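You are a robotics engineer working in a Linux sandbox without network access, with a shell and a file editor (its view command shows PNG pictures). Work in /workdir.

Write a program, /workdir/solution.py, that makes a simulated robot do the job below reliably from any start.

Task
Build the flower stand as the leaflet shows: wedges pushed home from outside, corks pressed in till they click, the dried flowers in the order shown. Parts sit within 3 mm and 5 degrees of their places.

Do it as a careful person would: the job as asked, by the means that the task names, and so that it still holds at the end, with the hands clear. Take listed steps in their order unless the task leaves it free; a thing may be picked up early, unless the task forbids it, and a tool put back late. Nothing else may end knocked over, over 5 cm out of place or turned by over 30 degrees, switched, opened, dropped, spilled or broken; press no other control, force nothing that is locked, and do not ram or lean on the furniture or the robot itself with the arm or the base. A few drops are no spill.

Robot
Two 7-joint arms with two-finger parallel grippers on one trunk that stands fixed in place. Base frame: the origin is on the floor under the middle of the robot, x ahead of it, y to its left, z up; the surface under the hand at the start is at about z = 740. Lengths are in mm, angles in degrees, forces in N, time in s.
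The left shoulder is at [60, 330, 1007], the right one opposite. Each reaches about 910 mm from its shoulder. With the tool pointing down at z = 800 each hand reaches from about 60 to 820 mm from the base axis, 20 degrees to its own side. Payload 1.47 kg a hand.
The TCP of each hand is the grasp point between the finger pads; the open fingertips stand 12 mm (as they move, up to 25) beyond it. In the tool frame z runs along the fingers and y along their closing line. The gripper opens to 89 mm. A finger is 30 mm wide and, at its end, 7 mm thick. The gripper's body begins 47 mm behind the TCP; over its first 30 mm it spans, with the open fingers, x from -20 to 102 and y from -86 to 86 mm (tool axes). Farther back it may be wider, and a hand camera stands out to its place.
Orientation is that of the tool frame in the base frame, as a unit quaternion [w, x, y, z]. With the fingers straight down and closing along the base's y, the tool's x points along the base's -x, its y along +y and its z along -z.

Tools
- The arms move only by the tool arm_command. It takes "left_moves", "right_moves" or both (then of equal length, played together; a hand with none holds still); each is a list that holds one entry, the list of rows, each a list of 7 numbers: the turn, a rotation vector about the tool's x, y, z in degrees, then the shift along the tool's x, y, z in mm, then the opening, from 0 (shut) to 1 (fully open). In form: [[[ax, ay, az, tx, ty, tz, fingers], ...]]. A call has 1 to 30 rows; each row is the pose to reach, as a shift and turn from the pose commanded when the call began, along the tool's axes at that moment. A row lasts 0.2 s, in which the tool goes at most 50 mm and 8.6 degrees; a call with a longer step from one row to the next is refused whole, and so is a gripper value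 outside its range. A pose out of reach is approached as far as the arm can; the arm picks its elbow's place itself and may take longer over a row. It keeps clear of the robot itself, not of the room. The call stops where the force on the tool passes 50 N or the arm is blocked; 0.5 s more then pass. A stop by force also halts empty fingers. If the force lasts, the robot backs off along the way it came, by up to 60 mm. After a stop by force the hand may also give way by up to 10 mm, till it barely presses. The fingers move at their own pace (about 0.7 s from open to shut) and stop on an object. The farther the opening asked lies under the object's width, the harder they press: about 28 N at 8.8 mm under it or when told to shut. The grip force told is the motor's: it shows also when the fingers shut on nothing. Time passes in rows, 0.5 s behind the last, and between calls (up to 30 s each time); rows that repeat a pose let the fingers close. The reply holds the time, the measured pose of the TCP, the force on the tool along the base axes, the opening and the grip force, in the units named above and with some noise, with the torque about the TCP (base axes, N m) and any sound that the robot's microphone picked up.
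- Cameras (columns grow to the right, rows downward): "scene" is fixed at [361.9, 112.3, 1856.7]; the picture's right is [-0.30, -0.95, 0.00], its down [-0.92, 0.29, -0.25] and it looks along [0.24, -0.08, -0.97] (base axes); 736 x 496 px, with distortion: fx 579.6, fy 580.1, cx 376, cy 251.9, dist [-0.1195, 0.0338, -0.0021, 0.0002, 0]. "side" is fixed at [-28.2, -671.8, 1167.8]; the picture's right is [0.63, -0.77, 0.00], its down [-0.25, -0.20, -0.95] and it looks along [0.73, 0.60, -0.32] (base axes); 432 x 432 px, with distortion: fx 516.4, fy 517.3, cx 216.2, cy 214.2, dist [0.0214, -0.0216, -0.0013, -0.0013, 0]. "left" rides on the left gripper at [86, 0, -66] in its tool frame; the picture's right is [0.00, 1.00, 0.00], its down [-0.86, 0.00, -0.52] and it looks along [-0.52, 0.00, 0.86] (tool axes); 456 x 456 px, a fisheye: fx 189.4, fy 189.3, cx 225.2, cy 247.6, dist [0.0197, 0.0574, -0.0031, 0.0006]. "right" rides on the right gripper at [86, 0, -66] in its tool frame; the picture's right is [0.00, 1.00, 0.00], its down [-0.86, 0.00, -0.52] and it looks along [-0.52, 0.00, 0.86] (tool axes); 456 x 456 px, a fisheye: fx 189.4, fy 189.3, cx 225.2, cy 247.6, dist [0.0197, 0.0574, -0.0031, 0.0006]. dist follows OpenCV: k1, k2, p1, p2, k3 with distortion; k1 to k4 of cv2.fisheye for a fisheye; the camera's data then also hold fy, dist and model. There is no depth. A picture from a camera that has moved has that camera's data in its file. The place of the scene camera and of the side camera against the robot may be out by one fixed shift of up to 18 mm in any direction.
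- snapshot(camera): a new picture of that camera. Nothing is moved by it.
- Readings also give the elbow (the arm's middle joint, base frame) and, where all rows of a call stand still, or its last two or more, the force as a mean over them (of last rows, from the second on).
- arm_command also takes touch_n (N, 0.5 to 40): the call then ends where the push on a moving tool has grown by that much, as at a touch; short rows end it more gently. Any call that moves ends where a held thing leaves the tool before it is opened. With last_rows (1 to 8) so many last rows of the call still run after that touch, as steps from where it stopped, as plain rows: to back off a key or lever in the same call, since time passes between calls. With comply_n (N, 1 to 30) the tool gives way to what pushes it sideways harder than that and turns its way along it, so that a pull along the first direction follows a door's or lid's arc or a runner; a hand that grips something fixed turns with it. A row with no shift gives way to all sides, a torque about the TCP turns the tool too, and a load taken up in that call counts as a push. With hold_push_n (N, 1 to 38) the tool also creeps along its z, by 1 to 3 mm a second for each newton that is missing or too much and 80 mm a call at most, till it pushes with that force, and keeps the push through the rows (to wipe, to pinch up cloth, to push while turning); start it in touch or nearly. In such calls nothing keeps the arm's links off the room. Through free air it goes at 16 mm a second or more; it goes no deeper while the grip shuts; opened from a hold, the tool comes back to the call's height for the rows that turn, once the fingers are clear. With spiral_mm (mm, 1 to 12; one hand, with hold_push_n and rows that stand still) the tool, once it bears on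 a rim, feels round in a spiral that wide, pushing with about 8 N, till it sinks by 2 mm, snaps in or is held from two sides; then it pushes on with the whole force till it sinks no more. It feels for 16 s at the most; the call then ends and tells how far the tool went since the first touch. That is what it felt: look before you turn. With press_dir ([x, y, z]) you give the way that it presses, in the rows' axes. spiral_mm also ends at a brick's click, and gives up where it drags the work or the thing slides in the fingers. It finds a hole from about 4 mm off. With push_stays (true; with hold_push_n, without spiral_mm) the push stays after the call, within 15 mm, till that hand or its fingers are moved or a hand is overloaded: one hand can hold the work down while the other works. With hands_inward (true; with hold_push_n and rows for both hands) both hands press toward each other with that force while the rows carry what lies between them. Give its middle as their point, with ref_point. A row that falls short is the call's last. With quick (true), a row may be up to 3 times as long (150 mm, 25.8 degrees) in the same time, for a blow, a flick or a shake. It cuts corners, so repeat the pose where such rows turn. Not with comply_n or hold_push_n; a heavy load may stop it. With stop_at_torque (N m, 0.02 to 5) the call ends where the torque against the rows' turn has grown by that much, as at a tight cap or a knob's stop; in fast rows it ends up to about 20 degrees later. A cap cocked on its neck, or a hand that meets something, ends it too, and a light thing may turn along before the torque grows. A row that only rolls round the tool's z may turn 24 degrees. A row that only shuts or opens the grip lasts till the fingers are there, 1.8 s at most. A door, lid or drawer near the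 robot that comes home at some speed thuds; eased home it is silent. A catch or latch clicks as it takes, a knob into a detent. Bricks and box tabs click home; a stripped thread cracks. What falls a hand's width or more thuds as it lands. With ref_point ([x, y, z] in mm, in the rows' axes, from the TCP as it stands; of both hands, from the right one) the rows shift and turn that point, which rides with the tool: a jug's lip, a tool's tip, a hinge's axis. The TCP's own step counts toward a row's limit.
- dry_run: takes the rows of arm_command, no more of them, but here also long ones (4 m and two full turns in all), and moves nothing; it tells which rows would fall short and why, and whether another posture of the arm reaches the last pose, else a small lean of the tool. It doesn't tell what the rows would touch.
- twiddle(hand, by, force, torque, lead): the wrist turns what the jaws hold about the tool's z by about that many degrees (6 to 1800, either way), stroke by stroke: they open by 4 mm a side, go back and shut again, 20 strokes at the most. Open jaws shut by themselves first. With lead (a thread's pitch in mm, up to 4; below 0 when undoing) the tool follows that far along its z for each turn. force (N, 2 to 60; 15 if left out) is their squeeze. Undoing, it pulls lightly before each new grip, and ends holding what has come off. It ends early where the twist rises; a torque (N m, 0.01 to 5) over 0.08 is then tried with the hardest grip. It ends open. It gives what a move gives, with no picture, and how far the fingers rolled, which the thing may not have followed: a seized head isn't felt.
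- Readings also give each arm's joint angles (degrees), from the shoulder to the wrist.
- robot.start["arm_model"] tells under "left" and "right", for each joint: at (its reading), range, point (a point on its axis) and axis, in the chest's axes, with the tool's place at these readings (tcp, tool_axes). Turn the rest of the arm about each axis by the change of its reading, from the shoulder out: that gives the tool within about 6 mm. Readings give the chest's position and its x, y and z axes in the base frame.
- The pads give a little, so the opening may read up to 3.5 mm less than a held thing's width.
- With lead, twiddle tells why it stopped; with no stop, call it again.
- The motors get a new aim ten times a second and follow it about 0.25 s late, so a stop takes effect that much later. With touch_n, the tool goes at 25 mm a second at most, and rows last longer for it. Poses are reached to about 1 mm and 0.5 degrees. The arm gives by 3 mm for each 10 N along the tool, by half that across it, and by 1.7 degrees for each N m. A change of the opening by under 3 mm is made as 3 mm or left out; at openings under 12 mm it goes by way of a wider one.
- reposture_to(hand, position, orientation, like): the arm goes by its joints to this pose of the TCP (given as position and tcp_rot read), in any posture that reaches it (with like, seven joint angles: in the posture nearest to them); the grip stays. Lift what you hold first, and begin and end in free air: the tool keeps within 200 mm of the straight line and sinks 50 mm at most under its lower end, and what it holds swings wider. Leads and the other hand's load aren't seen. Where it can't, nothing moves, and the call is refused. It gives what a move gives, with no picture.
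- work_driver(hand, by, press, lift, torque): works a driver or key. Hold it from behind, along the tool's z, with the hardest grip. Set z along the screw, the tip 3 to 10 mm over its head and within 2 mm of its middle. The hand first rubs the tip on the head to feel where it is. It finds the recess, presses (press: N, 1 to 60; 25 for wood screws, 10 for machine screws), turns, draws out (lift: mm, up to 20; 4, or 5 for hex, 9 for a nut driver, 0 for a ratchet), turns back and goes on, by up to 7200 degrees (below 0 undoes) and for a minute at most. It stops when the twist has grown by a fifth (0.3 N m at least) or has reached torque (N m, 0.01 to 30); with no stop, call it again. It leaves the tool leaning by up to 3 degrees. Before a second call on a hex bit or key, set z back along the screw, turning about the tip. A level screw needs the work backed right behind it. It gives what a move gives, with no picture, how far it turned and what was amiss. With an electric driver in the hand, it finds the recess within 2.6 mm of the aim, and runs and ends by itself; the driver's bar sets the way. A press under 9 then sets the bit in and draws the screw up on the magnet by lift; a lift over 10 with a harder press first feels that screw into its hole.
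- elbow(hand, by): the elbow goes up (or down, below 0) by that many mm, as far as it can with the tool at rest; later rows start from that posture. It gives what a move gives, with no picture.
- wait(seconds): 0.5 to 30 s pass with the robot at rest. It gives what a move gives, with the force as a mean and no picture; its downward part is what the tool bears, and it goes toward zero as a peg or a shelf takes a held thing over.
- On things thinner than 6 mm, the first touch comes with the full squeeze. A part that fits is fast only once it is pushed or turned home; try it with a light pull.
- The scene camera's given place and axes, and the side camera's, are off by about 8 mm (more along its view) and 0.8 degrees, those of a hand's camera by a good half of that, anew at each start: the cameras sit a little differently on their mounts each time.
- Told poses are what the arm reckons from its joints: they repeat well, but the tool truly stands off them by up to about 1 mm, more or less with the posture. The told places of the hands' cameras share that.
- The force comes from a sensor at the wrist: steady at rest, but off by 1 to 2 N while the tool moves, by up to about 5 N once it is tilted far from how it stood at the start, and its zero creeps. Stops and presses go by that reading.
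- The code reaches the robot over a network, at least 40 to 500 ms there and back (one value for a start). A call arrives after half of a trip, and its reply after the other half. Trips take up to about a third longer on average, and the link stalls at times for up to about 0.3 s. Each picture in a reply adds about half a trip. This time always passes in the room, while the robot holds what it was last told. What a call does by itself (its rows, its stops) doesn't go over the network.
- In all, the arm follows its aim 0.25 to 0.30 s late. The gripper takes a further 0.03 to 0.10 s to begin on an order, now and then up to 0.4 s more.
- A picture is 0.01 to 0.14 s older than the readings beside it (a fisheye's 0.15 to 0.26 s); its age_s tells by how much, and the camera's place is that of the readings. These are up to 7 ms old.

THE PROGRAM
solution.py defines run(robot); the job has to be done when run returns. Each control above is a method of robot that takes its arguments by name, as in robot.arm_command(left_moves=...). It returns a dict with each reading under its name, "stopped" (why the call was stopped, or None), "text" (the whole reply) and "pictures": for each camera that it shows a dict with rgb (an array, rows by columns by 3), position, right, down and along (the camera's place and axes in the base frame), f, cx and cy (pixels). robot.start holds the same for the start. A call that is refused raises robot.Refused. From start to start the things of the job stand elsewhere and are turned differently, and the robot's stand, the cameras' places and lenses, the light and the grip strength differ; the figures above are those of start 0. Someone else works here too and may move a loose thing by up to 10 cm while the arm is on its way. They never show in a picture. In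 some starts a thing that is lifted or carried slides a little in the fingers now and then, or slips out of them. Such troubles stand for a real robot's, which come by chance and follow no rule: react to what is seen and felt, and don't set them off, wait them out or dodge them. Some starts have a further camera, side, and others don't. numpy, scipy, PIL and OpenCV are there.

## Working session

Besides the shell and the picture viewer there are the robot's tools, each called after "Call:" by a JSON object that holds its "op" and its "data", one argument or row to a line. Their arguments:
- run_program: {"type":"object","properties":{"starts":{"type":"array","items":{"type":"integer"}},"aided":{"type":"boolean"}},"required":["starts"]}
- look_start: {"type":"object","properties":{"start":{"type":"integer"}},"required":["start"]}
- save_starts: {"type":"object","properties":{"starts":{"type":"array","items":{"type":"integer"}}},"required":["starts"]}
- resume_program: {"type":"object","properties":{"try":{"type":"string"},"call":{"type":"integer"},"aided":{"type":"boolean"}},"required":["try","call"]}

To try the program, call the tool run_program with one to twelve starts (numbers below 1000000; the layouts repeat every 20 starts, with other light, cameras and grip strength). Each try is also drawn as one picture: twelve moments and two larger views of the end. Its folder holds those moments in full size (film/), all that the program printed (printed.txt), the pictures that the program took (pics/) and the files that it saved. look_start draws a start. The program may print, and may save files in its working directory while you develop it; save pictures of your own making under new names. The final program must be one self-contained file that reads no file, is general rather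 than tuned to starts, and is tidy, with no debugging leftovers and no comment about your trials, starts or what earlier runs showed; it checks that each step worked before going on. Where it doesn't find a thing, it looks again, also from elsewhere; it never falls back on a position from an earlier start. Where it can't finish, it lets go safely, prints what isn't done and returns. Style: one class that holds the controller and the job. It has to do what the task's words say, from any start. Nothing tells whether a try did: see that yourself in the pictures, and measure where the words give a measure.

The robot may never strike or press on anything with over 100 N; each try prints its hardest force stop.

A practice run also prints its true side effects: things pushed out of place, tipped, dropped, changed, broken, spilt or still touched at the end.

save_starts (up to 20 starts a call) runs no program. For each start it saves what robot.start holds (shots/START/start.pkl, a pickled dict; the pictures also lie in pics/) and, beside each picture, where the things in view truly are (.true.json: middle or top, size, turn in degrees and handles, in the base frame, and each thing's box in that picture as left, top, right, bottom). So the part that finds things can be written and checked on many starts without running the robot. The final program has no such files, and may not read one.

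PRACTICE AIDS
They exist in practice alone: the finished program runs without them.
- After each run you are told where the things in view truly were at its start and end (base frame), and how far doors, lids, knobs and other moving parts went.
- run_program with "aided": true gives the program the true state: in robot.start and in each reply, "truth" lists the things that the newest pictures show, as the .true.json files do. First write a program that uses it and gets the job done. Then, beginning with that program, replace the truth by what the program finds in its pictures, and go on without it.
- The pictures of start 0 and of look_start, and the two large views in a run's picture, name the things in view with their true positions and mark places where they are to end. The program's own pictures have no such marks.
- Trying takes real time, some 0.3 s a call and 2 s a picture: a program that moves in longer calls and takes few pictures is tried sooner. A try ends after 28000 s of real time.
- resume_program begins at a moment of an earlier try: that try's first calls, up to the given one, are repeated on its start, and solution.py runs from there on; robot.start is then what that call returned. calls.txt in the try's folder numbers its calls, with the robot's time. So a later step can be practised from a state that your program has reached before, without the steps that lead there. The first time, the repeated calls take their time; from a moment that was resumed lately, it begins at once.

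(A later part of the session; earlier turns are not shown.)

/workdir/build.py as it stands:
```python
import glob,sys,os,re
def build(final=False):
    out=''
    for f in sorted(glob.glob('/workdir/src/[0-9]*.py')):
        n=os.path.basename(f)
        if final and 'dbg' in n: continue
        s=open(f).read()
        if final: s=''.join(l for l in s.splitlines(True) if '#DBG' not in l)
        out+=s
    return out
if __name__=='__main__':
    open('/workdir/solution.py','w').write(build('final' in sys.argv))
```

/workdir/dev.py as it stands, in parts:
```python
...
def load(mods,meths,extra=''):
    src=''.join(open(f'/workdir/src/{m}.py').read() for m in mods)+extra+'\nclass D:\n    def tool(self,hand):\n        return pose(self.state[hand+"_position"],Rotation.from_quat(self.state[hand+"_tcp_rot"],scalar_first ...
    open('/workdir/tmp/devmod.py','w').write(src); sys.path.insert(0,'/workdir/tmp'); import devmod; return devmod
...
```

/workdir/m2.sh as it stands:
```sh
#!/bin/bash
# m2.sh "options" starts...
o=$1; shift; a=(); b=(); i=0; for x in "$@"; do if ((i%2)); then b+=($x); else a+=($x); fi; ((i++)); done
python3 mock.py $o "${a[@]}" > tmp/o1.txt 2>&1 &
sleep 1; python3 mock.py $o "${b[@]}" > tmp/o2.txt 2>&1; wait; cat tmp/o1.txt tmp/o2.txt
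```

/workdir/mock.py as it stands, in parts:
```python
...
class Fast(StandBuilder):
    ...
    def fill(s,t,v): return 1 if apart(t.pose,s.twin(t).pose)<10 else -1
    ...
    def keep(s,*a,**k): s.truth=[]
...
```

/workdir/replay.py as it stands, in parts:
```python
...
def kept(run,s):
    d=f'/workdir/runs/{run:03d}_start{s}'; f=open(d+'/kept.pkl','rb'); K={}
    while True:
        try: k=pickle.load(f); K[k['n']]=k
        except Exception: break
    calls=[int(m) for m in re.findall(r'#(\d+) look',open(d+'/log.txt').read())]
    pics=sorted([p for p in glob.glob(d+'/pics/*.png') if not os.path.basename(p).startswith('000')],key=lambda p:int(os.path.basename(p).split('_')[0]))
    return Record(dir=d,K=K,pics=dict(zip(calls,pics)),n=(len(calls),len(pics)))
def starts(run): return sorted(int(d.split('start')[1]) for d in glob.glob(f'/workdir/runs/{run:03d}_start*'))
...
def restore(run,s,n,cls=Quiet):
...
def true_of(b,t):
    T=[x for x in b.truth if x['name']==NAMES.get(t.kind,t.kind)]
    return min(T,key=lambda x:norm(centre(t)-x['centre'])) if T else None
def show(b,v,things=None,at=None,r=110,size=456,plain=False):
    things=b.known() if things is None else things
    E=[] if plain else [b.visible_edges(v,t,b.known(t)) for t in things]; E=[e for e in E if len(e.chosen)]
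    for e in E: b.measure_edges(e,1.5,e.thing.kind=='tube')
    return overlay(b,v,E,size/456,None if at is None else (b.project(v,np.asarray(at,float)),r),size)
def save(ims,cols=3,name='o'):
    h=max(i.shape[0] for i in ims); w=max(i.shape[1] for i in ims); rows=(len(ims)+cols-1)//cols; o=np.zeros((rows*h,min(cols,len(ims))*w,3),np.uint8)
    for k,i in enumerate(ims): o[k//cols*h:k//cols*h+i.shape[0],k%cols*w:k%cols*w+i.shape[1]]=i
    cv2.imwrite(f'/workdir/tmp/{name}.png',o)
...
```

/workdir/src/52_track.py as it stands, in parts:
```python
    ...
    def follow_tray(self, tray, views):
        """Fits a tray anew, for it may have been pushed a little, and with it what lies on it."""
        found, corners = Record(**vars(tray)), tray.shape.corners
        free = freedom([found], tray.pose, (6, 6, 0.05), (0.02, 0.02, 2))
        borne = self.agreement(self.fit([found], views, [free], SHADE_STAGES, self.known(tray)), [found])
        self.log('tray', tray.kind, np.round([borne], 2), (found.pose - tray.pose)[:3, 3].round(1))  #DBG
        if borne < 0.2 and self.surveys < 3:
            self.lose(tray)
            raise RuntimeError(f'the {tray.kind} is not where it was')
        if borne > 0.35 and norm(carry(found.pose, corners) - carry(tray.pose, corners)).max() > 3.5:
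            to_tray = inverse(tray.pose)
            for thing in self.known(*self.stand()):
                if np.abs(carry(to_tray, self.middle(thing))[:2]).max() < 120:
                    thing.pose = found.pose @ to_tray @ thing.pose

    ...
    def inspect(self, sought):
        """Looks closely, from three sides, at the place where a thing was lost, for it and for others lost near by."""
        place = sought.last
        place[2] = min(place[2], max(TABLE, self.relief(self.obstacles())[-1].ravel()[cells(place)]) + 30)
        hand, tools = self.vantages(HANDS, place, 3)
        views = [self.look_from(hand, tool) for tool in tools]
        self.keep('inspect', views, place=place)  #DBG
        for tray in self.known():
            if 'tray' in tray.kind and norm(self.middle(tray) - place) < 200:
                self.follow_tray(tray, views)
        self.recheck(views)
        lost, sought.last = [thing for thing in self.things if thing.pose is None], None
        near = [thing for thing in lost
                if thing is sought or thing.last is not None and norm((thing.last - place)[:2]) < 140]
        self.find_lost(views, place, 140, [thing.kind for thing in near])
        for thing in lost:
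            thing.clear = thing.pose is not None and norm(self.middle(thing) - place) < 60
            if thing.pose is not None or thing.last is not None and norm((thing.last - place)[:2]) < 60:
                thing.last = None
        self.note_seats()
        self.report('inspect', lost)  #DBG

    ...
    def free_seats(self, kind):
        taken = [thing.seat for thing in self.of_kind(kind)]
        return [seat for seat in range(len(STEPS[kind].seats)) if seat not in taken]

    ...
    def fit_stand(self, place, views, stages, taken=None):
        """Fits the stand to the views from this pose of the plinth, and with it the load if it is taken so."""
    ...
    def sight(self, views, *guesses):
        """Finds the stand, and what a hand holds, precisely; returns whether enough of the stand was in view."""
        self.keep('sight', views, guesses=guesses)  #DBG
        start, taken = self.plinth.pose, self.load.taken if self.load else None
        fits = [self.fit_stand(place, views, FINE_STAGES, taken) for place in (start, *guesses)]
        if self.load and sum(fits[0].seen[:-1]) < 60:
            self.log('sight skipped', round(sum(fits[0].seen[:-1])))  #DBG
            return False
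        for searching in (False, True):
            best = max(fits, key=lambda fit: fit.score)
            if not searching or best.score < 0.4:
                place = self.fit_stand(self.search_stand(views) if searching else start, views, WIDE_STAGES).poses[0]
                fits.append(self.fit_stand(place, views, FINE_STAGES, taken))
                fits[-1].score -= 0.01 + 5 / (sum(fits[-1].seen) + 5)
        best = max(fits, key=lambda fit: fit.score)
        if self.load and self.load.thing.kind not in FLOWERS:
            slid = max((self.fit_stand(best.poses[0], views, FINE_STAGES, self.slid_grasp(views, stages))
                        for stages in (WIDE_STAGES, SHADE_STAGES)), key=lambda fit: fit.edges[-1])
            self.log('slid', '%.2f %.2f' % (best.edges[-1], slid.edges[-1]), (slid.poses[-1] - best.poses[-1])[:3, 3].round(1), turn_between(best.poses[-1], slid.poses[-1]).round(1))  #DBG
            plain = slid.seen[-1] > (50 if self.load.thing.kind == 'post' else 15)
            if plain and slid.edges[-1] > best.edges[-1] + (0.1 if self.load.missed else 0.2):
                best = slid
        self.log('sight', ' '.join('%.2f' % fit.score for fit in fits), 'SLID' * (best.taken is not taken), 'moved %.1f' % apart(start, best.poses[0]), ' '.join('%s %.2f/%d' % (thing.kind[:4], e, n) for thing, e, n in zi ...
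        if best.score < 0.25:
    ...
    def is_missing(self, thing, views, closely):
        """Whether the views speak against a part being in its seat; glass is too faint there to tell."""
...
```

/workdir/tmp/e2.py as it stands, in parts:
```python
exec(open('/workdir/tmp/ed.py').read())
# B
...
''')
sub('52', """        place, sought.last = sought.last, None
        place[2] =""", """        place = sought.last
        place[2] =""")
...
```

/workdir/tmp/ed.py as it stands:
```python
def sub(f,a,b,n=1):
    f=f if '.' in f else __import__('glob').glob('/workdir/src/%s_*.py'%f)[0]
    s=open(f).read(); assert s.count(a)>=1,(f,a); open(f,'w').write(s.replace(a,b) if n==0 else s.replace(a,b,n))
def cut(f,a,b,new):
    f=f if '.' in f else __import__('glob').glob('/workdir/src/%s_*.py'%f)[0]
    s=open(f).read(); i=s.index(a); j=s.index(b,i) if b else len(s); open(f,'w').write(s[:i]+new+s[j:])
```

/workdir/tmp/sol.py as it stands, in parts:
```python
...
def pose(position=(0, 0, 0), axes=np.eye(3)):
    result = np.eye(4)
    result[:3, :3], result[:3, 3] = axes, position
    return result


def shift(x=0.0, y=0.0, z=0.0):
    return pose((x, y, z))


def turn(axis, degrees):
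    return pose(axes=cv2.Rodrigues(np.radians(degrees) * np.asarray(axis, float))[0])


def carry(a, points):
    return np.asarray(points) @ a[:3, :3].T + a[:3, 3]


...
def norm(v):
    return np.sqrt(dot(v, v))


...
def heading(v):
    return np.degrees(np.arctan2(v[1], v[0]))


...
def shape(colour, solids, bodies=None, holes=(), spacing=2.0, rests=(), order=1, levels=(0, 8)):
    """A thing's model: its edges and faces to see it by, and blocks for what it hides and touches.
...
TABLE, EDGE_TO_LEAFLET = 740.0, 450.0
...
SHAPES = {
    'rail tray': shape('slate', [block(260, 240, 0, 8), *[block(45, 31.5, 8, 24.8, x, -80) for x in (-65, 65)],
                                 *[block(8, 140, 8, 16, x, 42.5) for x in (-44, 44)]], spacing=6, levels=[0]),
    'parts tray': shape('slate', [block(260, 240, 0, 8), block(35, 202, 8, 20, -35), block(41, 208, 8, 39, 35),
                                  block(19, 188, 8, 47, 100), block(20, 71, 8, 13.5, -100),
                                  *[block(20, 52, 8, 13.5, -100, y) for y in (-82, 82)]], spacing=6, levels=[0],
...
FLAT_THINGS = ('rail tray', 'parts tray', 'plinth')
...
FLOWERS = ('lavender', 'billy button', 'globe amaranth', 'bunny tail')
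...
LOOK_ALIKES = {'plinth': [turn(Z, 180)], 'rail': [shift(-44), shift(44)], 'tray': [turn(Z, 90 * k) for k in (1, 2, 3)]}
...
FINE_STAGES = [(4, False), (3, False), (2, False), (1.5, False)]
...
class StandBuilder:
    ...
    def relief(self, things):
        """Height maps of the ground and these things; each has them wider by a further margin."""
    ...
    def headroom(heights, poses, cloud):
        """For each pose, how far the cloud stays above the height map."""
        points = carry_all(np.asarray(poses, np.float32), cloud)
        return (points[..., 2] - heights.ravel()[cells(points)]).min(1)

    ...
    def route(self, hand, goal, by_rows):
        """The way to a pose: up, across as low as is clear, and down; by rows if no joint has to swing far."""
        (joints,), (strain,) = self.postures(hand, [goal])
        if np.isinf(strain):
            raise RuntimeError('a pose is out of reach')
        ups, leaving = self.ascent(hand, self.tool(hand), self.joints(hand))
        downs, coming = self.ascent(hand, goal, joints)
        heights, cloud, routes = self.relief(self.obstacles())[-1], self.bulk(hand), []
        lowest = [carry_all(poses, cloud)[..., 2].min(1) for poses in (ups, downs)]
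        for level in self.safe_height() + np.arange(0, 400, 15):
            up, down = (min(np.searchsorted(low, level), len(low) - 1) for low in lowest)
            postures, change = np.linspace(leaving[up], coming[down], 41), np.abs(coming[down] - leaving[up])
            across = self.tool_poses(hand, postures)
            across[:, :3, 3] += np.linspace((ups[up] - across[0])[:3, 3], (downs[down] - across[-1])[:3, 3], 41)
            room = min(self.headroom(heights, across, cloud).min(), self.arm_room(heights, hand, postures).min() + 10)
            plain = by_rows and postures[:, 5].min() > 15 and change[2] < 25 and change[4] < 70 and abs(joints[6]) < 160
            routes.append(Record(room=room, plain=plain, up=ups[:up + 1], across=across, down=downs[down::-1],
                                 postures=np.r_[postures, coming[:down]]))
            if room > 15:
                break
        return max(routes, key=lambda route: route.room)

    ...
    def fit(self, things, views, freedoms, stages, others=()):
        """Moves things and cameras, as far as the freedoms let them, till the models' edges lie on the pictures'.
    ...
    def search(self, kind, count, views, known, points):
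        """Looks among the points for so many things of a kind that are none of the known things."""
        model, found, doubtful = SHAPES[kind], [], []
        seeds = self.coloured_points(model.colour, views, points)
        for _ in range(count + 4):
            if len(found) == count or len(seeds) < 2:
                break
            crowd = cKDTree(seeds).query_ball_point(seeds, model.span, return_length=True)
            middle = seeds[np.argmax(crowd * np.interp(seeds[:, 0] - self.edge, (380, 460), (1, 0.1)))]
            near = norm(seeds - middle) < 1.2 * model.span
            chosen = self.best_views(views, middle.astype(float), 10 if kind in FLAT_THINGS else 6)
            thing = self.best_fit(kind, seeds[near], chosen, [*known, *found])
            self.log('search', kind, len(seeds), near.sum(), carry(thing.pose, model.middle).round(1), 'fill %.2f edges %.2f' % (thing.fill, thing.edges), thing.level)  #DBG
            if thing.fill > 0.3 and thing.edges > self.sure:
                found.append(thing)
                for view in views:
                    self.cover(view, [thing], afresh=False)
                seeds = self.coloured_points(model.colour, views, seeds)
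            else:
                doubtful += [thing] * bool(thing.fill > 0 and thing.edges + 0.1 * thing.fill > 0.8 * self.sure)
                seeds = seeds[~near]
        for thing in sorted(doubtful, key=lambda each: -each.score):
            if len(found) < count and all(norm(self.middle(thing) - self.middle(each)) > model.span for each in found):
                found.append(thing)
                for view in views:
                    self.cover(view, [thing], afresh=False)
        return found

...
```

```bash
cd /workdir; cat > tmp/e3.py <<'EOF'
exec(open('/workdir/tmp/ed.py').read())
sub('52', """        place = sought.last
        place[2] =""", """        place, sought.last = sought.last, None
        place[2] =""")
sub('52', """        lost, sought.last = [thing for thing in self.things if thing.pose is None], None
""", """        lost = [thing for thing in self.things if thing.pose is None and thing.kind not in FLAT_THINGS]
""")
sub('52', """            raise RuntimeError(f'the {tray.kind} is not where it was')
        if borne > 0.35""", """        elif borne > 0.35""")
sub('52', '''"""Fits a tray anew, for it may have been pushed a little, and with it what lies on it."""''', '''"""Fits a tray anew, for it may have been pushed, and with it what lies on it; one pushed far is lost."""''')
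# F
sub('32', "            if room > 15:\n", "            if room > (15 if plain else 35):\n")
# G
sub('45', """        model, found, doubtful = SHAPES[kind], [], []
""", """        model, heights, found, doubtful = SHAPES[kind], self.relief(known)[-1], [], []
""")
sub('45', """            if thing.fill > 0.3 and thing.edges > self.sure:
""", """            if self.headroom(heights, [thing.pose], model.cloud)[0] > 30:
                seeds = seeds[~near]
            elif thing.fill > 0.3 and thing.edges > self.sure:
""")
EOF
python3 tmp/e3.py
cat > tmp/t27.py <<'EOF'
from replay import *
run=int(sys.argv[1])
for s in starts(run):
    R=kept(run,s)
    for n,k in R.K.items():
        if k['tag']!='sight' or n%2: continue
        if not any(t['kind']=='dark rail' and t['seat'] is not None for t in k['things']): continue
        if (run,s)==(13,116) and n>92: continue
        b,views,k=restore(run,s,n)
        T=true_of(b,b.plinth); start=b.plinth.pose.copy(); taken=b.load.taken if b.load else None
        if not T: continue
        fits=[b.fit_stand(start@shift(d),views,FINE_STAGES,taken) for d in (0,-44,44)]
        if b.load and sum(fits[0].seen[:-1])<60: continue
        err=[norm((carry(f.poses[0],b.plinth.shape.middle)-T['centre'])[:2]) for f in fits]
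        print(s,n,b.load.thing.kind[:4] if b.load else '----',*np.round([f.score for f in fits],2),*np.round(err),*[round(sum(f.seen)) for f in fits],flush=True)
EOF
(timeout 500 ./py tmp/t27.py 12 > tmp/o1.txt 2>&1 &  timeout 500 ./py tmp/t27.py 13 > tmp/o2.txt 2>&1; wait); cat tmp/o1.txt tmp/o2.txt | wc -l;  cat tmp/o1.txt tmp/o2.txt | awk '$7<4 {m=($5>$6?$5:$6); print $4-m, $0}' | sort -n | head -20; cat tmp/o1.txt tmp/o2.txt | awk '$7<4 {print $4}' | sort -n | awk '{a[NR]=$1} END {print a[1],a[int(NR*.05)],a[int(NR*.25)],a[int(NR*.5)],a[NR]}';  cat tmp/o1.txt tmp/o2.txt | awk '$7<4 {print ($5>$6?$5:$6)}' | sort -n | awk '{a[NR]=$1} END {print a[1],a[int(NR*.5)],a[int(NR*.75)],a[int(NR*.95)],a[NR]}'
```

```text
599
0.05 89 66 tube 0.6 0.32 0.55 1.0 45.0 43.0 182 257 62
0.05 99 66 ---- 0.65 0.47 0.6 2.0 44.0 45.0 566 658 435
0.06 107 64 wedg 0.35 0.23 0.29 1.0 44.0 45.0 220 236 177
0.07 118 50 tube 0.6 0.45 0.53 1.0 43.0 45.0 451 539 390
0.08 107 80 wedg 0.42 0.34 0.34 1.0 41.0 47.0 202 220 156
0.08 82 20 pale 0.62 0.54 0.52 1.0 46.0 42.0 411 346 370
0.08 89 50 tube 0.73 0.65 0.51 1.0 46.0 42.0 420 312 384
0.09 103 54 ---- 0.67 0.58 0.45 1.0 45.0 42.0 393 331 511
0.09 103 74 ---- 0.58 0.49 0.34 1.0 45.0 43.0 497 372 608
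0.09 85 78 ---- 0.63 0.46 0.54 2.0 42.0 46.0 653 648 555
0.1 103 86 ---- 0.46 0.28 0.36 0.0 44.0 44.0 617 692 503
0.1 117 38 wedg 0.64 0.53 0.54 2.0 47.0 41.0 223 239 193
0.1 117 84 tube 0.61 0.48 0.51 0.0 44.0 43.0 381 447 327
0.1 91 40 tube 0.67 0.52 0.57 1.0 43.0 43.0 345 424 308
0.1 96 54 tube 0.71 0.61 0.56 2.0 45.0 43.0 495 451 459
0.11 101 54 ---- 0.67 0.56 0.44 1.0 45.0 43.0 371 314 469
0.11 107 66 wedg 0.4 0.27 0.29 1.0 44.0 46.0 218 237 175
0.11 114 20 pale 0.68 0.57 0.52 1.0 44.0 44.0 432 357 466
0.11 114 60 cork 0.53 0.42 0.34 1.0 43.0 44.0 632 557 727
0.11 118 66 ---- 0.52 0.38 0.41 1.0 43.0 45.0 603 633 503
0.35 0.49 0.57 0.63 0.82
0.15 0.4 0.48 0.58 0.66
```

```bash
cd /workdir; cat > tmp/e4.py <<'EOF'
exec(open('/workdir/tmp/ed.py').read())
sub('52', """        best = max(fits, key=lambda fit: fit.score)
        if self.load and self.load.thing.kind not in FLOWERS:
""", """        best = max(fits, key=lambda fit: fit.score)
        for by_one_hole in LOOK_ALIKES['rail'] * (not self.free_seats('dark rail')):
            fits.append(self.fit_stand(best.poses[0] @ by_one_hole, views, FINE_STAGES, taken))
            fits[-1].score -= 0.02 + 5 / (sum(fits[-1].seen) + 5)
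        best = max(fits, key=lambda fit: fit.score)
        if self.load and self.load.thing.kind not in FLOWERS:
""")
EOF
python3 tmp/e4.py; cat > tmp/t28.py <<'EOF'
from replay import *
for n in range(90,100):
    R=kept(13,116)
    if R.K[n]['tag']!='sight': continue
    b,views,k=restore(13,116,n); b.verbose=True
    try: b.sight(views)
    except RuntimeError as e: print(e)
EOF
./py tmp/t28.py | cut -c1-200; python3 tmp/lint.py; ./m2.sh fast 7 8 16 17 | cut -c1-300
```

```text
sight 0.46 0.43 0.36 0.29  moved 0.3 plin 0.47/30 pale 0.56/48 dark 0.68/14 post 0.10/18 post 0.00/0 lave 0.55/51 bill 0.45/40 glob 0.00/0 tube 0.08/7 tube 0.00/0 tube 0.00/0 tube 0.05/6 cork 0.33/27 
  sight plinth (516.9 24.2 751.0) y-79 t0L ERR[9.9 -45.8 -0.0 y1 t0] | bunny tail (546.5 -37.5 954.9) y-49 t0 ERR[0.5 -0.5 -0.1 y0 t0]
sight 0.44 0.42 0.36 0.28  moved 0.5 plin 0.49/29 pale 0.54/47 dark 0.70/14 post 0.09/18 post 0.00/0 lave 0.53/51 bill 0.39/40 glob 0.00/0 tube 0.08/7 tube 0.00/0 tube 0.00/0 tube 0.08/7 cork 0.34/26 
  sight plinth (516.9 24.7 751.0) y-79 t0L ERR[9.9 -45.3 -0.0 y1 t0] | bunny tail (547.8 -37.1 954.9) y-49 t0 ERR[0.8 -1.1 -0.1 y0 t-1]
sight 0.45 0.42 0.36 0.30  moved 0.7 plin 0.50/29 pale 0.54/49 dark 0.68/14 post 0.08/18 post 0.00/0 lave 0.51/51 bill 0.45/40 glob 0.00/0 tube 0.04/7 tube 0.00/0 tube 0.00/0 tube 0.10/7 cork 0.35/27 
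  sight plinth (517.1 24.0 750.9) y-79 t0L ERR[10.1 -46.0 -0.1 y1 t0] | bunny tail (547.4 -36.9 955.2) y-49 t0 ERR[0.4 -0.9 -0.8 y0 t0]
sight 0.43 0.41 0.36 0.30  moved 0.3 plin 0.54/30 pale 0.55/49 dark 0.69/15 post 0.07/18 post 0.00/0 lave 0.53/51 bill 0.34/40 glob 0.00/0 tube 0.04/7 tube 0.00/0 tube 0.00/0 tube 0.08/7 cork 0.29/32 
  sight plinth (516.8 24.0 751.0) y-79 t0L ERR[9.8 -46.0 -0.0 y1 t0] | bunny tail (550.3 -41.0 955.1) y-49 t0 ERR[0.3 -1.0 0.1 y0 t0]
sight 0.44 0.42 0.36 0.29  moved 0.0 plin 0.50/30 pale 0.54/50 dark 0.69/14 post 0.09/18 post 0.00/0 lave 0.53/51 bill 0.36/40 glob 0.00/0 tube 0.06/7 tube 0.00/0 tube 0.00/0 tube 0.09/7 cork 0.38/28 
  sight plinth (516.8 23.9 751.0) y-79 t0L ERR[9.8 -46.1 -0.0 y1 t0] | bunny tail (547.9 -38.0 954.7) y-49 t1 ERR[-0.1 -1.0 -0.3 y0 t-0]
sight 0.42 0.39 0.35 0.28  moved 0.3 plin 0.46/28 pale 0.53/44 dark 0.67/13 post 0.08/18 post 0.00/0 lave 0.49/51 bill 0.37/37 glob 0.00/0 tube 0.04/7 tube 0.00/0 tube 0.00/0 tube 0.08/7 cork 0.32/22 
  sight plinth (516.6 24.2 751.0) y-79 t0L ERR[9.6 -45.8 -0.0 y1 t0] | bunny tail (543.7 -32.9 954.9) y-49 t0 ERR[0.7 -0.9 -0.1 y0 t0]
sight 0.45 0.42 0.36 0.29  moved 0.9 plin 0.54/30 pale 0.52/49 dark 0.66/14 post 0.09/18 post 0.00/0 lave 0.56/51 bill 0.37/40 glob 0.00/0 tube 0.05/7 tube 0.00/0 tube 0.00/0 tube 0.08/7 cork 0.35/26 
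  sight plinth (517.4 23.9 751.0) y-79 t0L ERR[10.4 -46.1 -0.0 y1 t0] | bunny tail (547.2 -37.5 954.7) y-49 t0 ERR[1.2 -1.5 -0.3 y0 t0]
sight 0.45 0.42 0.35 0.29  moved 0.7 plin 0.46/18 pale 0.55/45 dark 0.67/14 post 0.05/18 post 0.00/0 lave 0.52/51 bill 0.48/40 glob 0.00/0 tube 0.02/5 tube 0.00/0 tube 0.00/0 tube 0.13/7 cork 0.35/20 
  sight plinth (516.9 24.3 751.0) y-79 t0L ERR[9.9 -45.7 -0.0 y1 t0] | bunny tail (551.2 -34.1 954.5) y-49 t0 ERR[0.2 -1.1 -0.5 y0 t0]
sight 0.46 0.43 0.38 0.29  moved 0.4 plin 0.52/31 pale 0.55/47 dark 0.68/14 post 0.09/18 post 0.00/0 lave 0.49/51 bill 0.44/40 glob 0.00/0 tube 0.06/7 tube 0.00/0 tube 0.00/0 tube 0.09/7 cork 0.34/26 
  sight plinth (517.1 24.1 751.0) y-79 t0L ERR[10.1 -45.9 -0.0 y1 t0] | bunny tail (546.7 -36.9 955.1) y-49 t0 ERR[0.7 -0.9 -0.9 y0 t0]
long 1509 121         """Whether a thing is in a seat from which it stands off so; a wedge may droop, with just its tip in the slot."""
once: ['run', '__init__']
2266 lines
Not done: the last check (mock limit).
== 7: sim 1196s cpu 68 real 84 calls 496 missing [] out [0.3, -0.3] parks 3
    
    941.9 'left' CRASH Traceback (most recent call last): | 988.0 'left' CRASH Traceback (most recent call last): | 1025.5 'left' CRASH Traceback (most recent call last): | 1062.6 'right' CRASH Traceback (most recent call last): | 1171.4 'left' CRASH Traceback (most recent call last): | 1185.0 'left
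Not done: the last check (mock limit).
== 16: sim 1032s cpu 42 real 53 calls 444 missing [] out [-0.0, -0.1] parks 2
    
    807.7 'right' CRASH Traceback (most recent call last): | 850.0 'left' CRASH Traceback (most recent call last): | 886.9 'right' CRASH Traceback (most recent call last): | 911.5 'right' CRASH Traceback (most recent call last): | 1017.0 'left' CRASH Traceback (most recent call last): | 1024.0 'left
Not done: the last check (mock limit).
== 8: sim 981s cpu 55 real 69 calls 425 missing [] out [-0.2, 0.1] parks 2
    
    747.0 'left' CRASH Traceback (most recent call last): | 793.1 'left' CRASH Traceback (most recent call last): | 834.1 'right' CRASH Traceback (most recent call last): | 858.5 'right' CRASH Traceback (most recent call last): | 963.6 'left' CRASH Traceback (most recent call last): | 970.1 'left' C
Not done: the last check (mock limit).
== 17: sim 1019s cpu 50 real 63 calls 453 missing [] out [0.1, -0.3] parks 1
    
    805.6 'right' CRASH Traceback (most recent call last): | 852.6 'left' CRASH Traceback (most recent call last): | 894.5 'right' CRASH Traceback (most recent call last): | 917.8 'right' CRASH Traceback (most recent call last): | 993.6 'right' CRASH Traceback (most recent call last): | 1009.9 'righ
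```

```bash
cd /workdir; cat > tmp/t28.py <<'EOF'
from replay import *
ims=[]
for n in range(88,94):
    R=kept(13,116)
    if R.K[n]['tag']!='sight': continue
    b,views,k=restore(13,116,n)
    T=true_of(b,b.plinth); start=b.plinth.pose.copy(); taken=b.load.taken if b.load else None
    P=pose((*T['centre'][:2],TABLE))@turn(Z,T['yaw'] if abs(T['yaw']-heading(start[:,0]))<90 else T['yaw']+180)
    for nm,p in (('0',start),('-44',start@shift(-44)),('true',P)):
        f=b.fit_stand(p,views,FINE_STAGES,taken)
        print(n,nm,'%.2f'%f.score,(carry(f.poses[0],b.plinth.shape.middle)-T['centre']).round(1),' '.join('%s %.2f/%d' % (thing.kind[:4], e, n) for thing, e, n in zip(f.parts, f.edges, f.seen)))
        if n==92 and nm!='true':
            for t,q in zip(f.parts,f.poses): t.pose=q
            ims.append(show(b,views[0],f.parts,size=600))
save(ims,2)
EOF
./py tmp/t28.py | cut -c1-300; grep -n "def \|whites" mock.py | head -60
```

```text
88 0 0.34 [ 10.2 -45.   -0. ] plin 0.41/15 pale 0.53/35 dark 0.58/8 post 0.15/21 post 0.00/0 lave 0.20/47 bill 0.00/0 tube 0.00/0 tube 0.00/0 tube 0.00/0 tube 0.05/6 cork 0.00/0 cork 0.00/0 cork 0.35/30 cork 0.00/0 wedg 0.24/9 wedg 0.00/0 glob 0.11/30
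88 -44 0.39 [ 2.  -2.4 -0.1] plin 0.62/30 pale 0.70/52 dark 0.68/14 post 0.23/18 post 0.00/0 lave 0.11/48 bill 0.19/38 tube 0.05/6 tube 0.00/0 tube 0.00/0 tube 0.09/7 cork 0.37/26 cork 0.00/0 cork 0.26/28 cork 0.00/0 wedg 0.22/4 wedg 0.00/0 glob 0.11/30
88 true 0.40 [ 1.9 -2.4 -0.1] plin 0.63/30 pale 0.71/53 dark 0.68/14 post 0.25/15 post 0.00/0 lave 0.05/50 bill 0.19/38 tube 0.05/6 tube 0.00/0 tube 0.00/0 tube 0.09/7 cork 0.36/26 cork 0.00/0 cork 0.28/26 cork 0.00/0 wedg 0.36/9 wedg 0.00/0 glob 0.11/30
89 0 0.45 [ 10.1 -46.   -0.1] plin 0.49/52 pale 0.50/70 dark 0.25/24 post 0.14/20 post 0.01/1 lave 0.50/46 bill 0.43/44 glob 0.39/42 tube 0.07/13 tube 0.09/11 tube 0.02/4 tube 0.20/11 cork 0.45/33 cork 0.10/10 cork 0.50/35 cork 0.57/55 wedg 0.10/10 wedg 0.00/0
89 -44 0.41 [ 1.8 -2.9 -0.3] plin 0.42/81 pale 0.57/85 dark 0.33/28 post 0.25/19 post 0.35/27 lave 0.13/49 bill 0.16/45 glob 0.42/45 tube 0.19/11 tube 0.08/13 tube 0.09/11 tube 0.25/9 cork 0.48/36 cork 0.56/57 cork 0.24/30 cork 0.37/43 wedg 0.20/7 wedg 0.32/10
89 true 0.40 [ 1.7 -2.8 -0.4] plin 0.42/82 pale 0.56/85 dark 0.34/28 post 0.25/19 post 0.34/26 lave 0.13/49 bill 0.13/46 glob 0.42/46 tube 0.20/11 tube 0.08/13 tube 0.09/11 tube 0.20/7 cork 0.48/36 cork 0.56/57 cork 0.25/28 cork 0.37/43 wedg 0.20/7 wedg 0.33/10
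91 0 0.46 [  9.9 -45.8  -0. ] plin 0.47/30 pale 0.56/48 dark 0.68/14 post 0.10/18 post 0.00/0 lave 0.55/51 bill 0.45/40 glob 0.00/0 tube 0.08/7 tube 0.00/0 tube 0.00/0 tube 0.05/6 cork 0.33/27 cork 0.00/0 cork 0.41/27 cork 0.00/0 wedg 0.00/0 wedg 0.00/0 bunn 0.10/33
91 -44 0.39 [ 1.5 -2.8 -0. ] plin 0.63/54 pale 0.64/66 dark 0.73/20 post 0.19/17 post 0.00/0 lave 0.08/48 bill 0.17/40 glob 0.37/40 tube 0.07/7 tube 0.08/7 tube 0.00/0 tube 0.10/10 cork 0.40/29 cork 0.00/0 cork 0.08/22 cork 0.32/27 wedg 0.16/4 wedg 0.00/0 bunn 0.10/33
91 true 0.39 [ 1.5 -2.8 -0.1] plin 0.62/54 pale 0.64/68 dark 0.73/20 post 0.20/17 post 0.00/0 lave 0.07/46 bill 0.15/40 glob 0.37/40 tube 0.07/7 tube 0.07/7 tube 0.00/0 tube 0.10/10 cork 0.40/29 cork 0.00/0 cork 0.08/22 cork 0.31/28 wedg 0.31/9 wedg 0.00/0 bunn 0.10/33
92 0 0.44 [  9.9 -45.3  -0. ] plin 0.49/29 pale 0.54/47 dark 0.70/14 post 0.09/18 post 0.00/0 lave 0.53/51 bill 0.39/40 glob 0.00/0 tube 0.08/7 tube 0.00/0 tube 0.00/0 tube 0.08/7 cork 0.34/26 cork 0.00/0 cork 0.35/28 cork 0.00/0 wedg 0.00/0 wedg 0.00/0 bunn 0.12/33
92 -44 0.39 [ 1.5 -2.4 -0.1] plin 0.65/53 pale 0.64/66 dark 0.74/20 post 0.18/17 post 0.00/0 lave 0.05/46 bill 0.17/40 glob 0.37/40 tube 0.08/7 tube 0.07/7 tube 0.00/0 tube 0.08/10 cork 0.35/28 cork 0.00/0 cork 0.05/22 cork 0.31/27 wedg 0.32/10 wedg 0.00/0 bunn 0.12/33
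92 true 0.39 [ 1.4 -2.3 -0.1] plin 0.66/53 pale 0.63/66 dark 0.74/20 post 0.18/17 post 0.00/0 lave 0.05/46 bill 0.17/40 glob 0.38/40 tube 0.08/7 tube 0.06/7 tube 0.00/0 tube 0.08/10 cork 0.35/29 cork 0.00/0 cork 0.05/21 cork 0.31/27 wedg 0.33/9 wedg 0.00/0 bunn 0.12/33
93 0 0.45 [ 10.1 -46.   -0.1] plin 0.50/29 pale 0.54/49 dark 0.68/14 post 0.08/18 post 0.00/0 lave 0.51/51 bill 0.45/40 glob 0.00/0 tube 0.04/7 tube 0.00/0 tube 0.00/0 tube 0.10/7 cork 0.35/27 cork 0.00/0 cork 0.36/28 cork 0.00/0 wedg 0.00/0 wedg 0.00/0 bunn 0.10/33
93 -44 0.39 [ 1.7 -3.2 -0.1] plin 0.64/53 pale 0.62/64 dark 0.72/20 post 0.18/17 post 0.00/0 lave 0.07/46 bill 0.20/40 glob 0.41/40 tube 0.11/7 tube 0.02/7 tube 0.00/0 tube 0.04/10 cork 0.37/28 cork 0.00/0 cork 0.06/22 cork 0.29/26 wedg 0.30/9 wedg 0.00/0 bunn 0.10/33
93 true 0.39 [ 1.6 -3.1 -0.1] plin 0.63/54 pale 0.63/63 dark 0.72/20 post 0.18/17 post 0.00/0 lave 0.07/46 bill 0.20/40 glob 0.41/40 tube 0.11/7 tube 0.02/7 tube 0.00/0 tube 0.05/10 cork 0.37/28 cork 0.00/0 cork 0.06/22 cork 0.31/26 wedg 0.30/9 wedg 0.00/0 bunn 0.10/33
11:def fine_solids(k):
22:def in_hole(k,p):
32:def inside(solids,p,m):
39:def world(s):
43:    def __init__(s,n,fast,trouble):
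54:    def note(s,*a):
57:    def picture(s,h):
79:    def tick(s,dt):
81:    def enter(s):
83:    def truth(s):
86:    def wait(s,seconds): s.enter(); s.t+=seconds; return s.reply()
87:    def snapshot(s,camera):
89:    def reply(s,stopped=None,**more):
94:    def stand(s): return [s.plinth]+[t for t in s.things if t.seat is not None]
95:    def near_seat(s,t,P):
110:    def contact(s,h,T,w):
129:    def set(s,h,T):
143:    def drop(s,t):
153:    def fingers(s,h,w):
188:    def arms(s,h):
192:    def arm_command(s,touch_n=None,hold_push_n=None,press_dir=None,spiral_mm=None,**kw):
244:    def reposture_to(s,hand,position,orientation,like):
254:def bare(w): so=np.r_[gripper_shape(w).solids,CAMERA_AND_WRIST]; return np.r_[surface(so[:4],4),surface(so[4:],10)]
256:    def twin(s,t): return s.robot.things[[t is o for o in s.things].index(True)]
257:    def take(s,t):
261:    def calibrate(s,v): s.edge=s.robot.edge
262:    def follow_tray(s,t,v): pass
263:    def recheck(s,v):
266:    def fill(s,t,v): return 1 if apart(t.pose,s.twin(t).pose)<10 else -1
267:    def find_lost(s,*a):
270:    def confirm(s,t,v):
273:    def sight(s,v,*g):
279:    def keep(s,*a,**k): s.truth=[]
280:    def report(s,*a): pass
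281:    def next_step(s):
```

View /workdir/tmp/o.png

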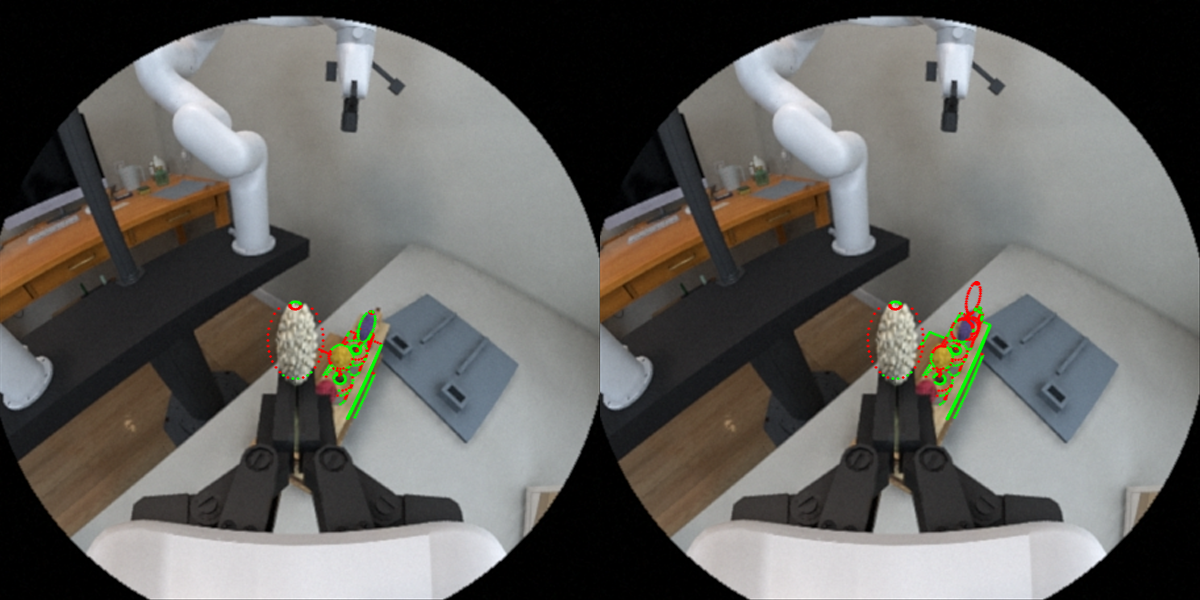

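```bash
cd /workdir; cat > tmp/t28.py <<'EOF'
from replay import *
for n in range(76,87):
    R=kept(13,116)
    if R.K[n]['tag']!='sight': continue
    b,views,k=restore(13,116,n); b.verbose=True; print(n)
    try: b.sight(views)
    except RuntimeError as e: print(e)
EOF
./py tmp/t28.py | cut -c1-110; sed -n 255,300p mock.py
```

```text
76
sight 0.63 0.61 0.35 0.43  moved 1.8 plin 0.78/90 pale 0.58/138 dark 0.56/39 post 0.41/59 post 0.51/31 tube 0.
  sight plinth (510.2 26.7 750.7) y-83 t0L ERR[1.2 -1.3 -0.3 y0 t0] | wedge (541.6 -76.0 840.1) y-83 t0 ERR[0.
78
sight skipped 0
79
sight 0.42 0.41 0.50 0.21  moved 40.3 plin 0.50/36 pale 0.71/72 dark 0.00/0 post 0.28/25 post 0.00/0 tube 0.09
  sight plinth (508.9 67.0 750.9) y-79 t0L ERR[1.9 -3.0 -0.1 y1 t0] | lavender (525.1 -11.7 981.8) y-53 t0 ERR
80
sight skipped 0
81
sight 0.46 0.40 0.52 0.26  moved 43.0 plin 0.67/37 pale 0.70/71 dark 0.00/0 post 0.30/23 post 0.00/0 tube 0.12
  sight plinth (508.9 67.0 750.9) y-79 t0L ERR[1.9 -3.0 -0.1 y1 t0] | lavender (530.8 -13.3 981.8) y-50 t0 ERR
82
sight 0.44 0.41 0.44 0.20  moved 0.7 plin 0.63/24 pale 0.47/39 dark 0.20/11 post 0.11/30 post 0.00/0 lave 0.50
  sight plinth (517.1 24.2 751.0) y-80 t0L ERR[10.1 -45.8 -0.0 y0 t0] | wedge (554.2 -77.8 840.3) y-80 t0 ERR[
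84
sight skipped 46
85
sight 0.45 0.42 0.42 0.22  moved 1.1 plin 0.01/9 pale 0.63/46 dark 0.64/11 post 0.17/18 post 0.00/0 lave 0.44/
  sight plinth (516.2 24.8 751.0) y-80 t0L ERR[9.2 -45.2 -0.0 y0 t0] | billy button (485.2 10.9 948.4) y-50 t0
86
sight 0.39 0.37 0.14 0.36 0.28  moved 1.2 plin 0.48/39 pale 0.52/63 dark 0.26/19 post 0.12/24 post 0.00/0 lave
  sight plinth (517.3 24.3 751.0) y-79 t0L ERR[10.3 -45.7 -0.0 y1 t0] | wedge (554.8 -77.5 840.3) y-79 t0 ERR[
class Fast(StandBuilder):
    def twin(s,t): return s.robot.things[[t is o for o in s.things].index(True)]
    def take(s,t):
        o=s.twin(t); P=o.pose@t.shape.symmetries
        if t.pose is not None and len(P)>2: P=[o.pose@turn(Z,heading((inverse(o.pose)@t.pose)[:,0]))]
        t.pose=P[0] if t.pose is None else max(P,key=lambda p:np.trace(p[:3,:3].T@t.pose[:3,:3])); t.level=o.level
    def calibrate(s,v): s.edge=s.robot.edge
    def follow_tray(s,t,v): pass
    def recheck(s,v):
        for t in s.obstacles():
            if not among(t,s.stand()) and apart(t.pose,s.twin(t).pose)>10: s.lose(t)
    def fill(s,t,v): return 1 if apart(t.pose,s.twin(t).pose)<10 else -1
    def find_lost(s,*a):
        for t in s.things:
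            if t.pose is None: s.take(t)
    def confirm(s,t,v):
        b=t.pose; s.take(t)
        if apart(b,t.pose)>4: s.lose(t); raise RuntimeError('moved')
    def sight(s,v,*g):
        s.take(s.plinth)
        for t in s.stand(): t.edges=1
        for t in s.stand()[1:]: t.pose=s.twin(t).pose if t.kind=='wedge' else s.nominal(t.kind,t.seat)
        if s.load: s.take(s.load.thing); s.load.grasp.pose=inverse(s.load.thing.pose)@s.tool(s.load.hand)
        return True
    def keep(s,*a,**k): s.truth=[]
    def report(s,*a): pass
    def next_step(s):
        if s.setbacks>(12 if s.robot.trouble else 5): s.setbacks=np.inf; raise RuntimeError('mock limit')
        return StandBuilder.next_step(s)
if __name__=='__main__':
    fast='fast' in sys.argv; trouble='trouble' in sys.argv
    for n in [int(a) for a in sys.argv[1:] if a.isdigit()]:
        d=f'/workdir/tmp/mock{n}'; os.makedirs(d,exist_ok=True); os.chdir(d); t0=time.time()
        m=Mock(n,fast,trouble); m.b=b=(Fast if fast else StandBuilder)(m)
        if 'signdrop' in sys.argv: t=m.things[-1]; t.pose=pose((600,0,760))@turn(Z,m.rng.uniform(0,360))@turn(X,90); m.drop(t)
        try: b.build()
        except Exception: print(traceback.format_exc()[-900:])
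        L=open('log.txt').read().splitlines()
        print(f'== {n}: sim {m.t:.0f}s cpu {m.used:.0f} real {time.time()-t0:.0f} calls {b.calls} missing',[t.kind for t in m.things if t.kind in STEPS and (t.seat is None or t.kind in('wedge','cork') and not t.home)],'out',[round(float((inverse(m.plinth.pose@STEPS['wedge'].seats[t.seat])@t.pose)[0,3]),1) for t in m.things if t.kind=='wedge' and t.seat is not None],'parks',sum('park [' in l for l in L))
        print('   ',' | '.join(m.warn[:14])); print('   ',' | '.join(l.replace('SETBACK ','').strip() for l in L if 'SETBACK' in l)[:600],flush=True)
```

```bash
cd /workdir; cat > tmp/e5.py <<'EOF'
exec(open('/workdir/tmp/ed.py').read())
sub('52', '''"""Whether a thing is in a seat from which it stands off so; a wedge may droop, with just its tip in the slot."""''', '''"""Whether a thing that stands off a seat so is in it; a wedge may droop, with just its tip in the slot."""''')
sub('mock.py', "    def keep(s,*a,**k): s.truth=[]\n", "    def keep(s,*a,**k): s.truth=[]\n    def is_missing(s,t,v,c): return s.fill(t,v)<0\n")
EOF
python3 tmp/e5.py; python3 tmp/lint.py; ./m2.sh fast 7 8 16 17 | cut -c1-300
```

```text
once: ['run', '__init__']
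2266 lines
The flower stand is built.
== 7: sim 1191s cpu 95 real 119 calls 483 missing [] out [0.2, 0.1] parks 3
    
    
The flower stand is built.
== 16: sim 1021s cpu 59 real 74 calls 431 missing [] out [0.0, -0.1] parks 2
    
    
The flower stand is built.
== 8: sim 992s cpu 74 real 94 calls 422 missing [] out [-0.4, -0.0] parks 2
    
    
The flower stand is built.
== 17: sim 1002s cpu 59 real 78 calls 440 missing [] out [0.1, 0.3] parks 1
    
    
```

```bash
cd /workdir; ./m2.sh "" 9 10 | cut -c1-400; python3 build.py; rm -rf src_bak9; cp -r src src_bak9
```

```text
The flower stand is built.
== 9: sim 1811s cpu 280 real 343 calls 728 missing [] out [-0.1, -0.3] parks 9
    542 OPEN HIT gripper/table | 542 HIT gripper/table [ 773. -348.  767.] | 654 HIT pushes stand [481. 166. 864.] | 669 HIT pushes stand [491. 154. 863.] | 1665 HIT gripper/table [665. 122. 765.]
    847.3 the tube does not go in | 1692.8 the sign is not where it was
The flower stand is built.
== 10: sim 1071s cpu 144 real 187 calls 432 missing [] out [0.3, 0.0] parks 2
    416 HIT pushes stand [510. 179. 864.]
    926.0 the sign is not where it was
```

```bash
cd /workdir; grep -e PLAN -e SETBACK -e lowered -e 'wedge out' -e 'way out' -e ' drag ' tmp/mock9/log.txt | cut -c1-150 | sed -n 8,70p; grep -e '^ *[0-9.]* sight ' tmp/mock9/log.txt | awk '$1>780 && $1<860' | cut -c1-200
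```

```text
 180.3 PLAN pale rail left seat 0 cost 0.7 grasp 2  [560. 320. 762.] 
 210.9 lowered pale rail left 5.2 [0. 0. 0.]
 261.2 PLAN wedge right seat None cost 30.3 grasp 32  [ 454. -391.  743.] park [429.  -5. 740.]
 324.2 PLAN wedge left seat 0 cost 2.7 grasp 6  [432.  -1. 751.] 
 352.7 wedge out 6.9 rise 1.2 [0. 0.]
 368.6 way out wedge 2955 [ inf  inf  inf 10.1 10.2 10.1 10.2 10.2 10.2 10.2 10.1 10.1] ['lavender', 'globe amaranth', 'bunny tail']
 368.6 way out bunny tail 152 [2.8] []
 368.6 PLAN bunny tail left seat None cost 24.9 grasp 10  [ 704. -240.  886.] park [663.  24. 741.]
 422.7 way out wedge 2997 [ inf  inf 12.3 12.3 12.3 12.3 12.3 12.3 12.3 12.3 12.3] ['lavender', 'globe amaranth']
 422.7 way out globe amaranth 150 [2.1] []
 422.7 PLAN globe amaranth right seat None cost 26.3 grasp 10  [ 703. -353.  880.] park [794. 247. 741.]
 497.9 way out wedge 2952 [inf 16. 16. 16. 16. 16. 16. 16. 16. 16.] ['lavender']
 497.9 way out lavender 152 [2.1] []
 497.9 PLAN lavender right seat None cost 29.2 grasp 2  [ 703. -296.  890.] park [ 784. -244.  741.]
 555.4 way out wedge 2932 [10.1 10.1 10.1 10.1 10.1 10.1 10.1 10.2 10.1 10.1] []
 555.4 PLAN wedge right seat None cost 29.3 grasp 68 loose [ 673. -299.  758.] park [439.   8. 740.]
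 616.7 PLAN wedge right seat 1 cost 3.1 grasp 6  [435.   4. 750.] 
 654.5 wedge out 23.1 rise -0.4 [0. 0.]
 669.6 wedge out 24.1 rise 0.1 [0. 0.]
 684.4 wedge out 6.9 rise 0.1 [0.7 0. ]
 749.4 PLAN tube right seat 1 cost 4.2 grasp 15  [ 482. -101.  753.] 
 795.3 lowered tube left 49.0 [0. 0. 0.]
 801.8 lowered tube left 53.4 [0. 0. 0.]
 808.1 lowered tube left 60.9 [ 2.7 -1.4  0. ]
 816.0 lowered tube left 61.0 [-2.7  1.4  0. ]
 823.6 lowered tube left 61.0 [1.4 2.7 0. ]
 831.2 lowered tube left 61.1 [-1.4 -2.7  0. ]
 838.7 lowered tube left 61.3 [ 5.3 -2.8  0. ]
 846.2 lowered tube left 61.3 [-5.3  2.8  0. ]
 847.3 SETBACK the tube does not go in
 847.3 PLAN tube right seat None cost 17.1 grasp 26  [558.  39. 887.] park [511. -96. 740.]
 892.6 PLAN tube left seat 1 cost 6.8 grasp 17  [511. -99. 753.] 
 934.6 lowered tube left 61.0 [0. 0. 0.]
 940.3 lowered tube left 61.4 [0. 0. 0.]
 946.0 lowered tube left 61.1 [-2.  -2.2  0. ]
 955.1 lowered tube left 0.2 [2.  2.2 0. ]
 957.4 PLAN tube right seat 2 cost 2.3 grasp 0  [ 659. -405.  786.] 
 991.7 lowered tube left 2.8 [0. 0. 0.]
 994.0 PLAN tube right seat 3 cost 1.4 grasp 4  [ 595. -179.  794.] 
1014.9 lowered tube left 2.8 [0. 0. 0.]
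1017.2 way out tube 100 [inf 4.8] ['billy button']
1017.2 way out billy button 150 [1.7] []
1017.2 PLAN billy button left seat None cost 23.8 grasp 2  [ 704. -185.  879.] park [425.  96. 741.]
1089.5 way out tube 102 [7.5] []
1089.5 PLAN tube right seat None cost 37.4 grasp 26 loose [ 700. -104.  753.] park [ 518. -104.  752.]
1157.7 PLAN tube right seat 0 cost 8.4 grasp 14  [474. -93. 753.] 
1186.7 lowered tube left 61.9 [0. 0. 0.]
1192.9 lowered tube left 61.5 [0. 0. 0.]
1199.0 lowered tube left 62.2 [-1.6  2.5  0. ]
1208.9 lowered tube left 0.4 [ 1.6 -2.5  0. ]
1246.0 PLAN cork right seat 0 cost 4.3 grasp 16  [ 560. -404.  753.] 
1285.7 lowered cork left 3.4 [0. 0. 0.]
1308.3 PLAN cork right seat 2 cost 1.3 grasp 0  [ 565. -299.  761.] 
1335.2 lowered cork left 2.5 [0. 0. 0.]
1354.8 PLAN cork right seat 3 cost 1.8 grasp 6  [ 456. -265.  751.] 
1387.5 lowered cork left 1.9 [0. 0. 0.]
1407.2 PLAN cork left seat None cost 33.1 grasp 25  [ 457. -193.  754.] park [ 498. -101.  754.]
1471.1 PLAN cork left seat 1 cost 1.3 grasp 2  [ 497. -100.  751.] 
1492.2 lowered cork left 3.2 [0. 0. 0.]
1512.0 PLAN lavender right seat 0 cost 9.6 grasp 4  [ 769. -384.  747.] 
1551.2 lowered lavender left 0.3 [0. 0. 0.]
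1553.5 PLAN billy button left seat 0 cost 4.9 grasp 3  [458. -30. 752.] 
1601.6 lowered billy button left 0.3 [0. 0. 0.]
 788.0 sight 0.72 0.70 0.51 0.33 SLID moved 2.1 plin 0.85/81 pale 0.81/203 dark 0.65/71 post 0.46/67 post 0.45/35 wedg 0.37/14 wedg 0.67/58 tube 0.74/57
 790.0 sight 0.74 0.72 0.55 0.35  moved 0.0 plin 0.83/80 pale 0.81/197 dark 0.65/83 post 0.48/67 post 0.44/36 wedg 0.41/14 wedg 0.68/57 tube 0.74/57
 796.8 sight 0.74 0.72 0.55 0.35  moved 0.2 plin 0.83/80 pale 0.81/197 dark 0.66/83 post 0.49/67 post 0.45/36 wedg 0.36/14 wedg 0.68/57 tube 0.74/57
 803.3 sight 0.74 0.72 0.54 0.35  moved 0.1 plin 0.84/80 pale 0.80/197 dark 0.66/83 post 0.49/67 post 0.45/36 wedg 0.36/14 wedg 0.69/57 tube 0.74/57
 809.2 sight 0.74 0.72 0.56 0.36  moved 0.1 plin 0.83/76 pale 0.81/199 dark 0.64/78 post 0.47/66 post 0.46/35 wedg 0.41/14 wedg 0.67/58 tube 0.72/57
 811.3 sight 0.74 0.72 0.55 0.36  moved 0.0 plin 0.83/80 pale 0.81/197 dark 0.67/82 post 0.47/67 post 0.47/36 wedg 0.39/13 wedg 0.67/57 tube 0.74/57
 817.1 sight 0.73 0.71 0.53 0.34  moved 0.0 plin 0.84/82 pale 0.80/191 dark 0.66/87 post 0.46/75 post 0.42/36 wedg 0.40/13 wedg 0.67/57 tube 0.75/57
 819.1 sight 0.74 0.72 0.55 0.35  moved 0.1 plin 0.84/80 pale 0.80/197 dark 0.66/83 post 0.48/67 post 0.46/36 wedg 0.35/13 wedg 0.67/58 tube 0.74/57
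 824.7 sight 0.74 0.72 0.54 0.35  moved 0.1 plin 0.85/80 pale 0.80/197 dark 0.66/72 post 0.45/68 post 0.50/35 wedg 0.35/13 wedg 0.63/57 tube 0.74/57
 826.6 sight 0.74 0.72 0.54 0.35  moved 0.0 plin 0.85/80 pale 0.81/196 dark 0.66/83 post 0.50/67 post 0.45/36 wedg 0.34/14 wedg 0.69/57 tube 0.74/57
 832.3 sight 0.74 0.72 0.54 0.35  moved 0.0 plin 0.84/80 pale 0.80/198 dark 0.63/86 post 0.49/69 post 0.44/36 wedg 0.40/13 wedg 0.71/58 tube 0.75/57
 834.2 sight 0.74 0.72 0.54 0.35  moved 0.1 plin 0.84/80 pale 0.81/197 dark 0.66/83 post 0.48/68 post 0.45/36 wedg 0.36/14 wedg 0.67/57 tube 0.74/57
 839.8 sight 0.74 0.72 0.57 0.36  moved 0.1 plin 0.84/70 pale 0.81/198 dark 0.64/65 post 0.45/64 post 0.48/35 wedg 0.40/13 wedg 0.69/59 tube 0.75/57
 841.7 sight 0.73 0.72 0.54 0.35  moved 0.0 plin 0.84/80 pale 0.80/196 dark 0.67/84 post 0.48/67 post 0.43/36 wedg 0.37/14 wedg 0.67/57 tube 0.74/57
```

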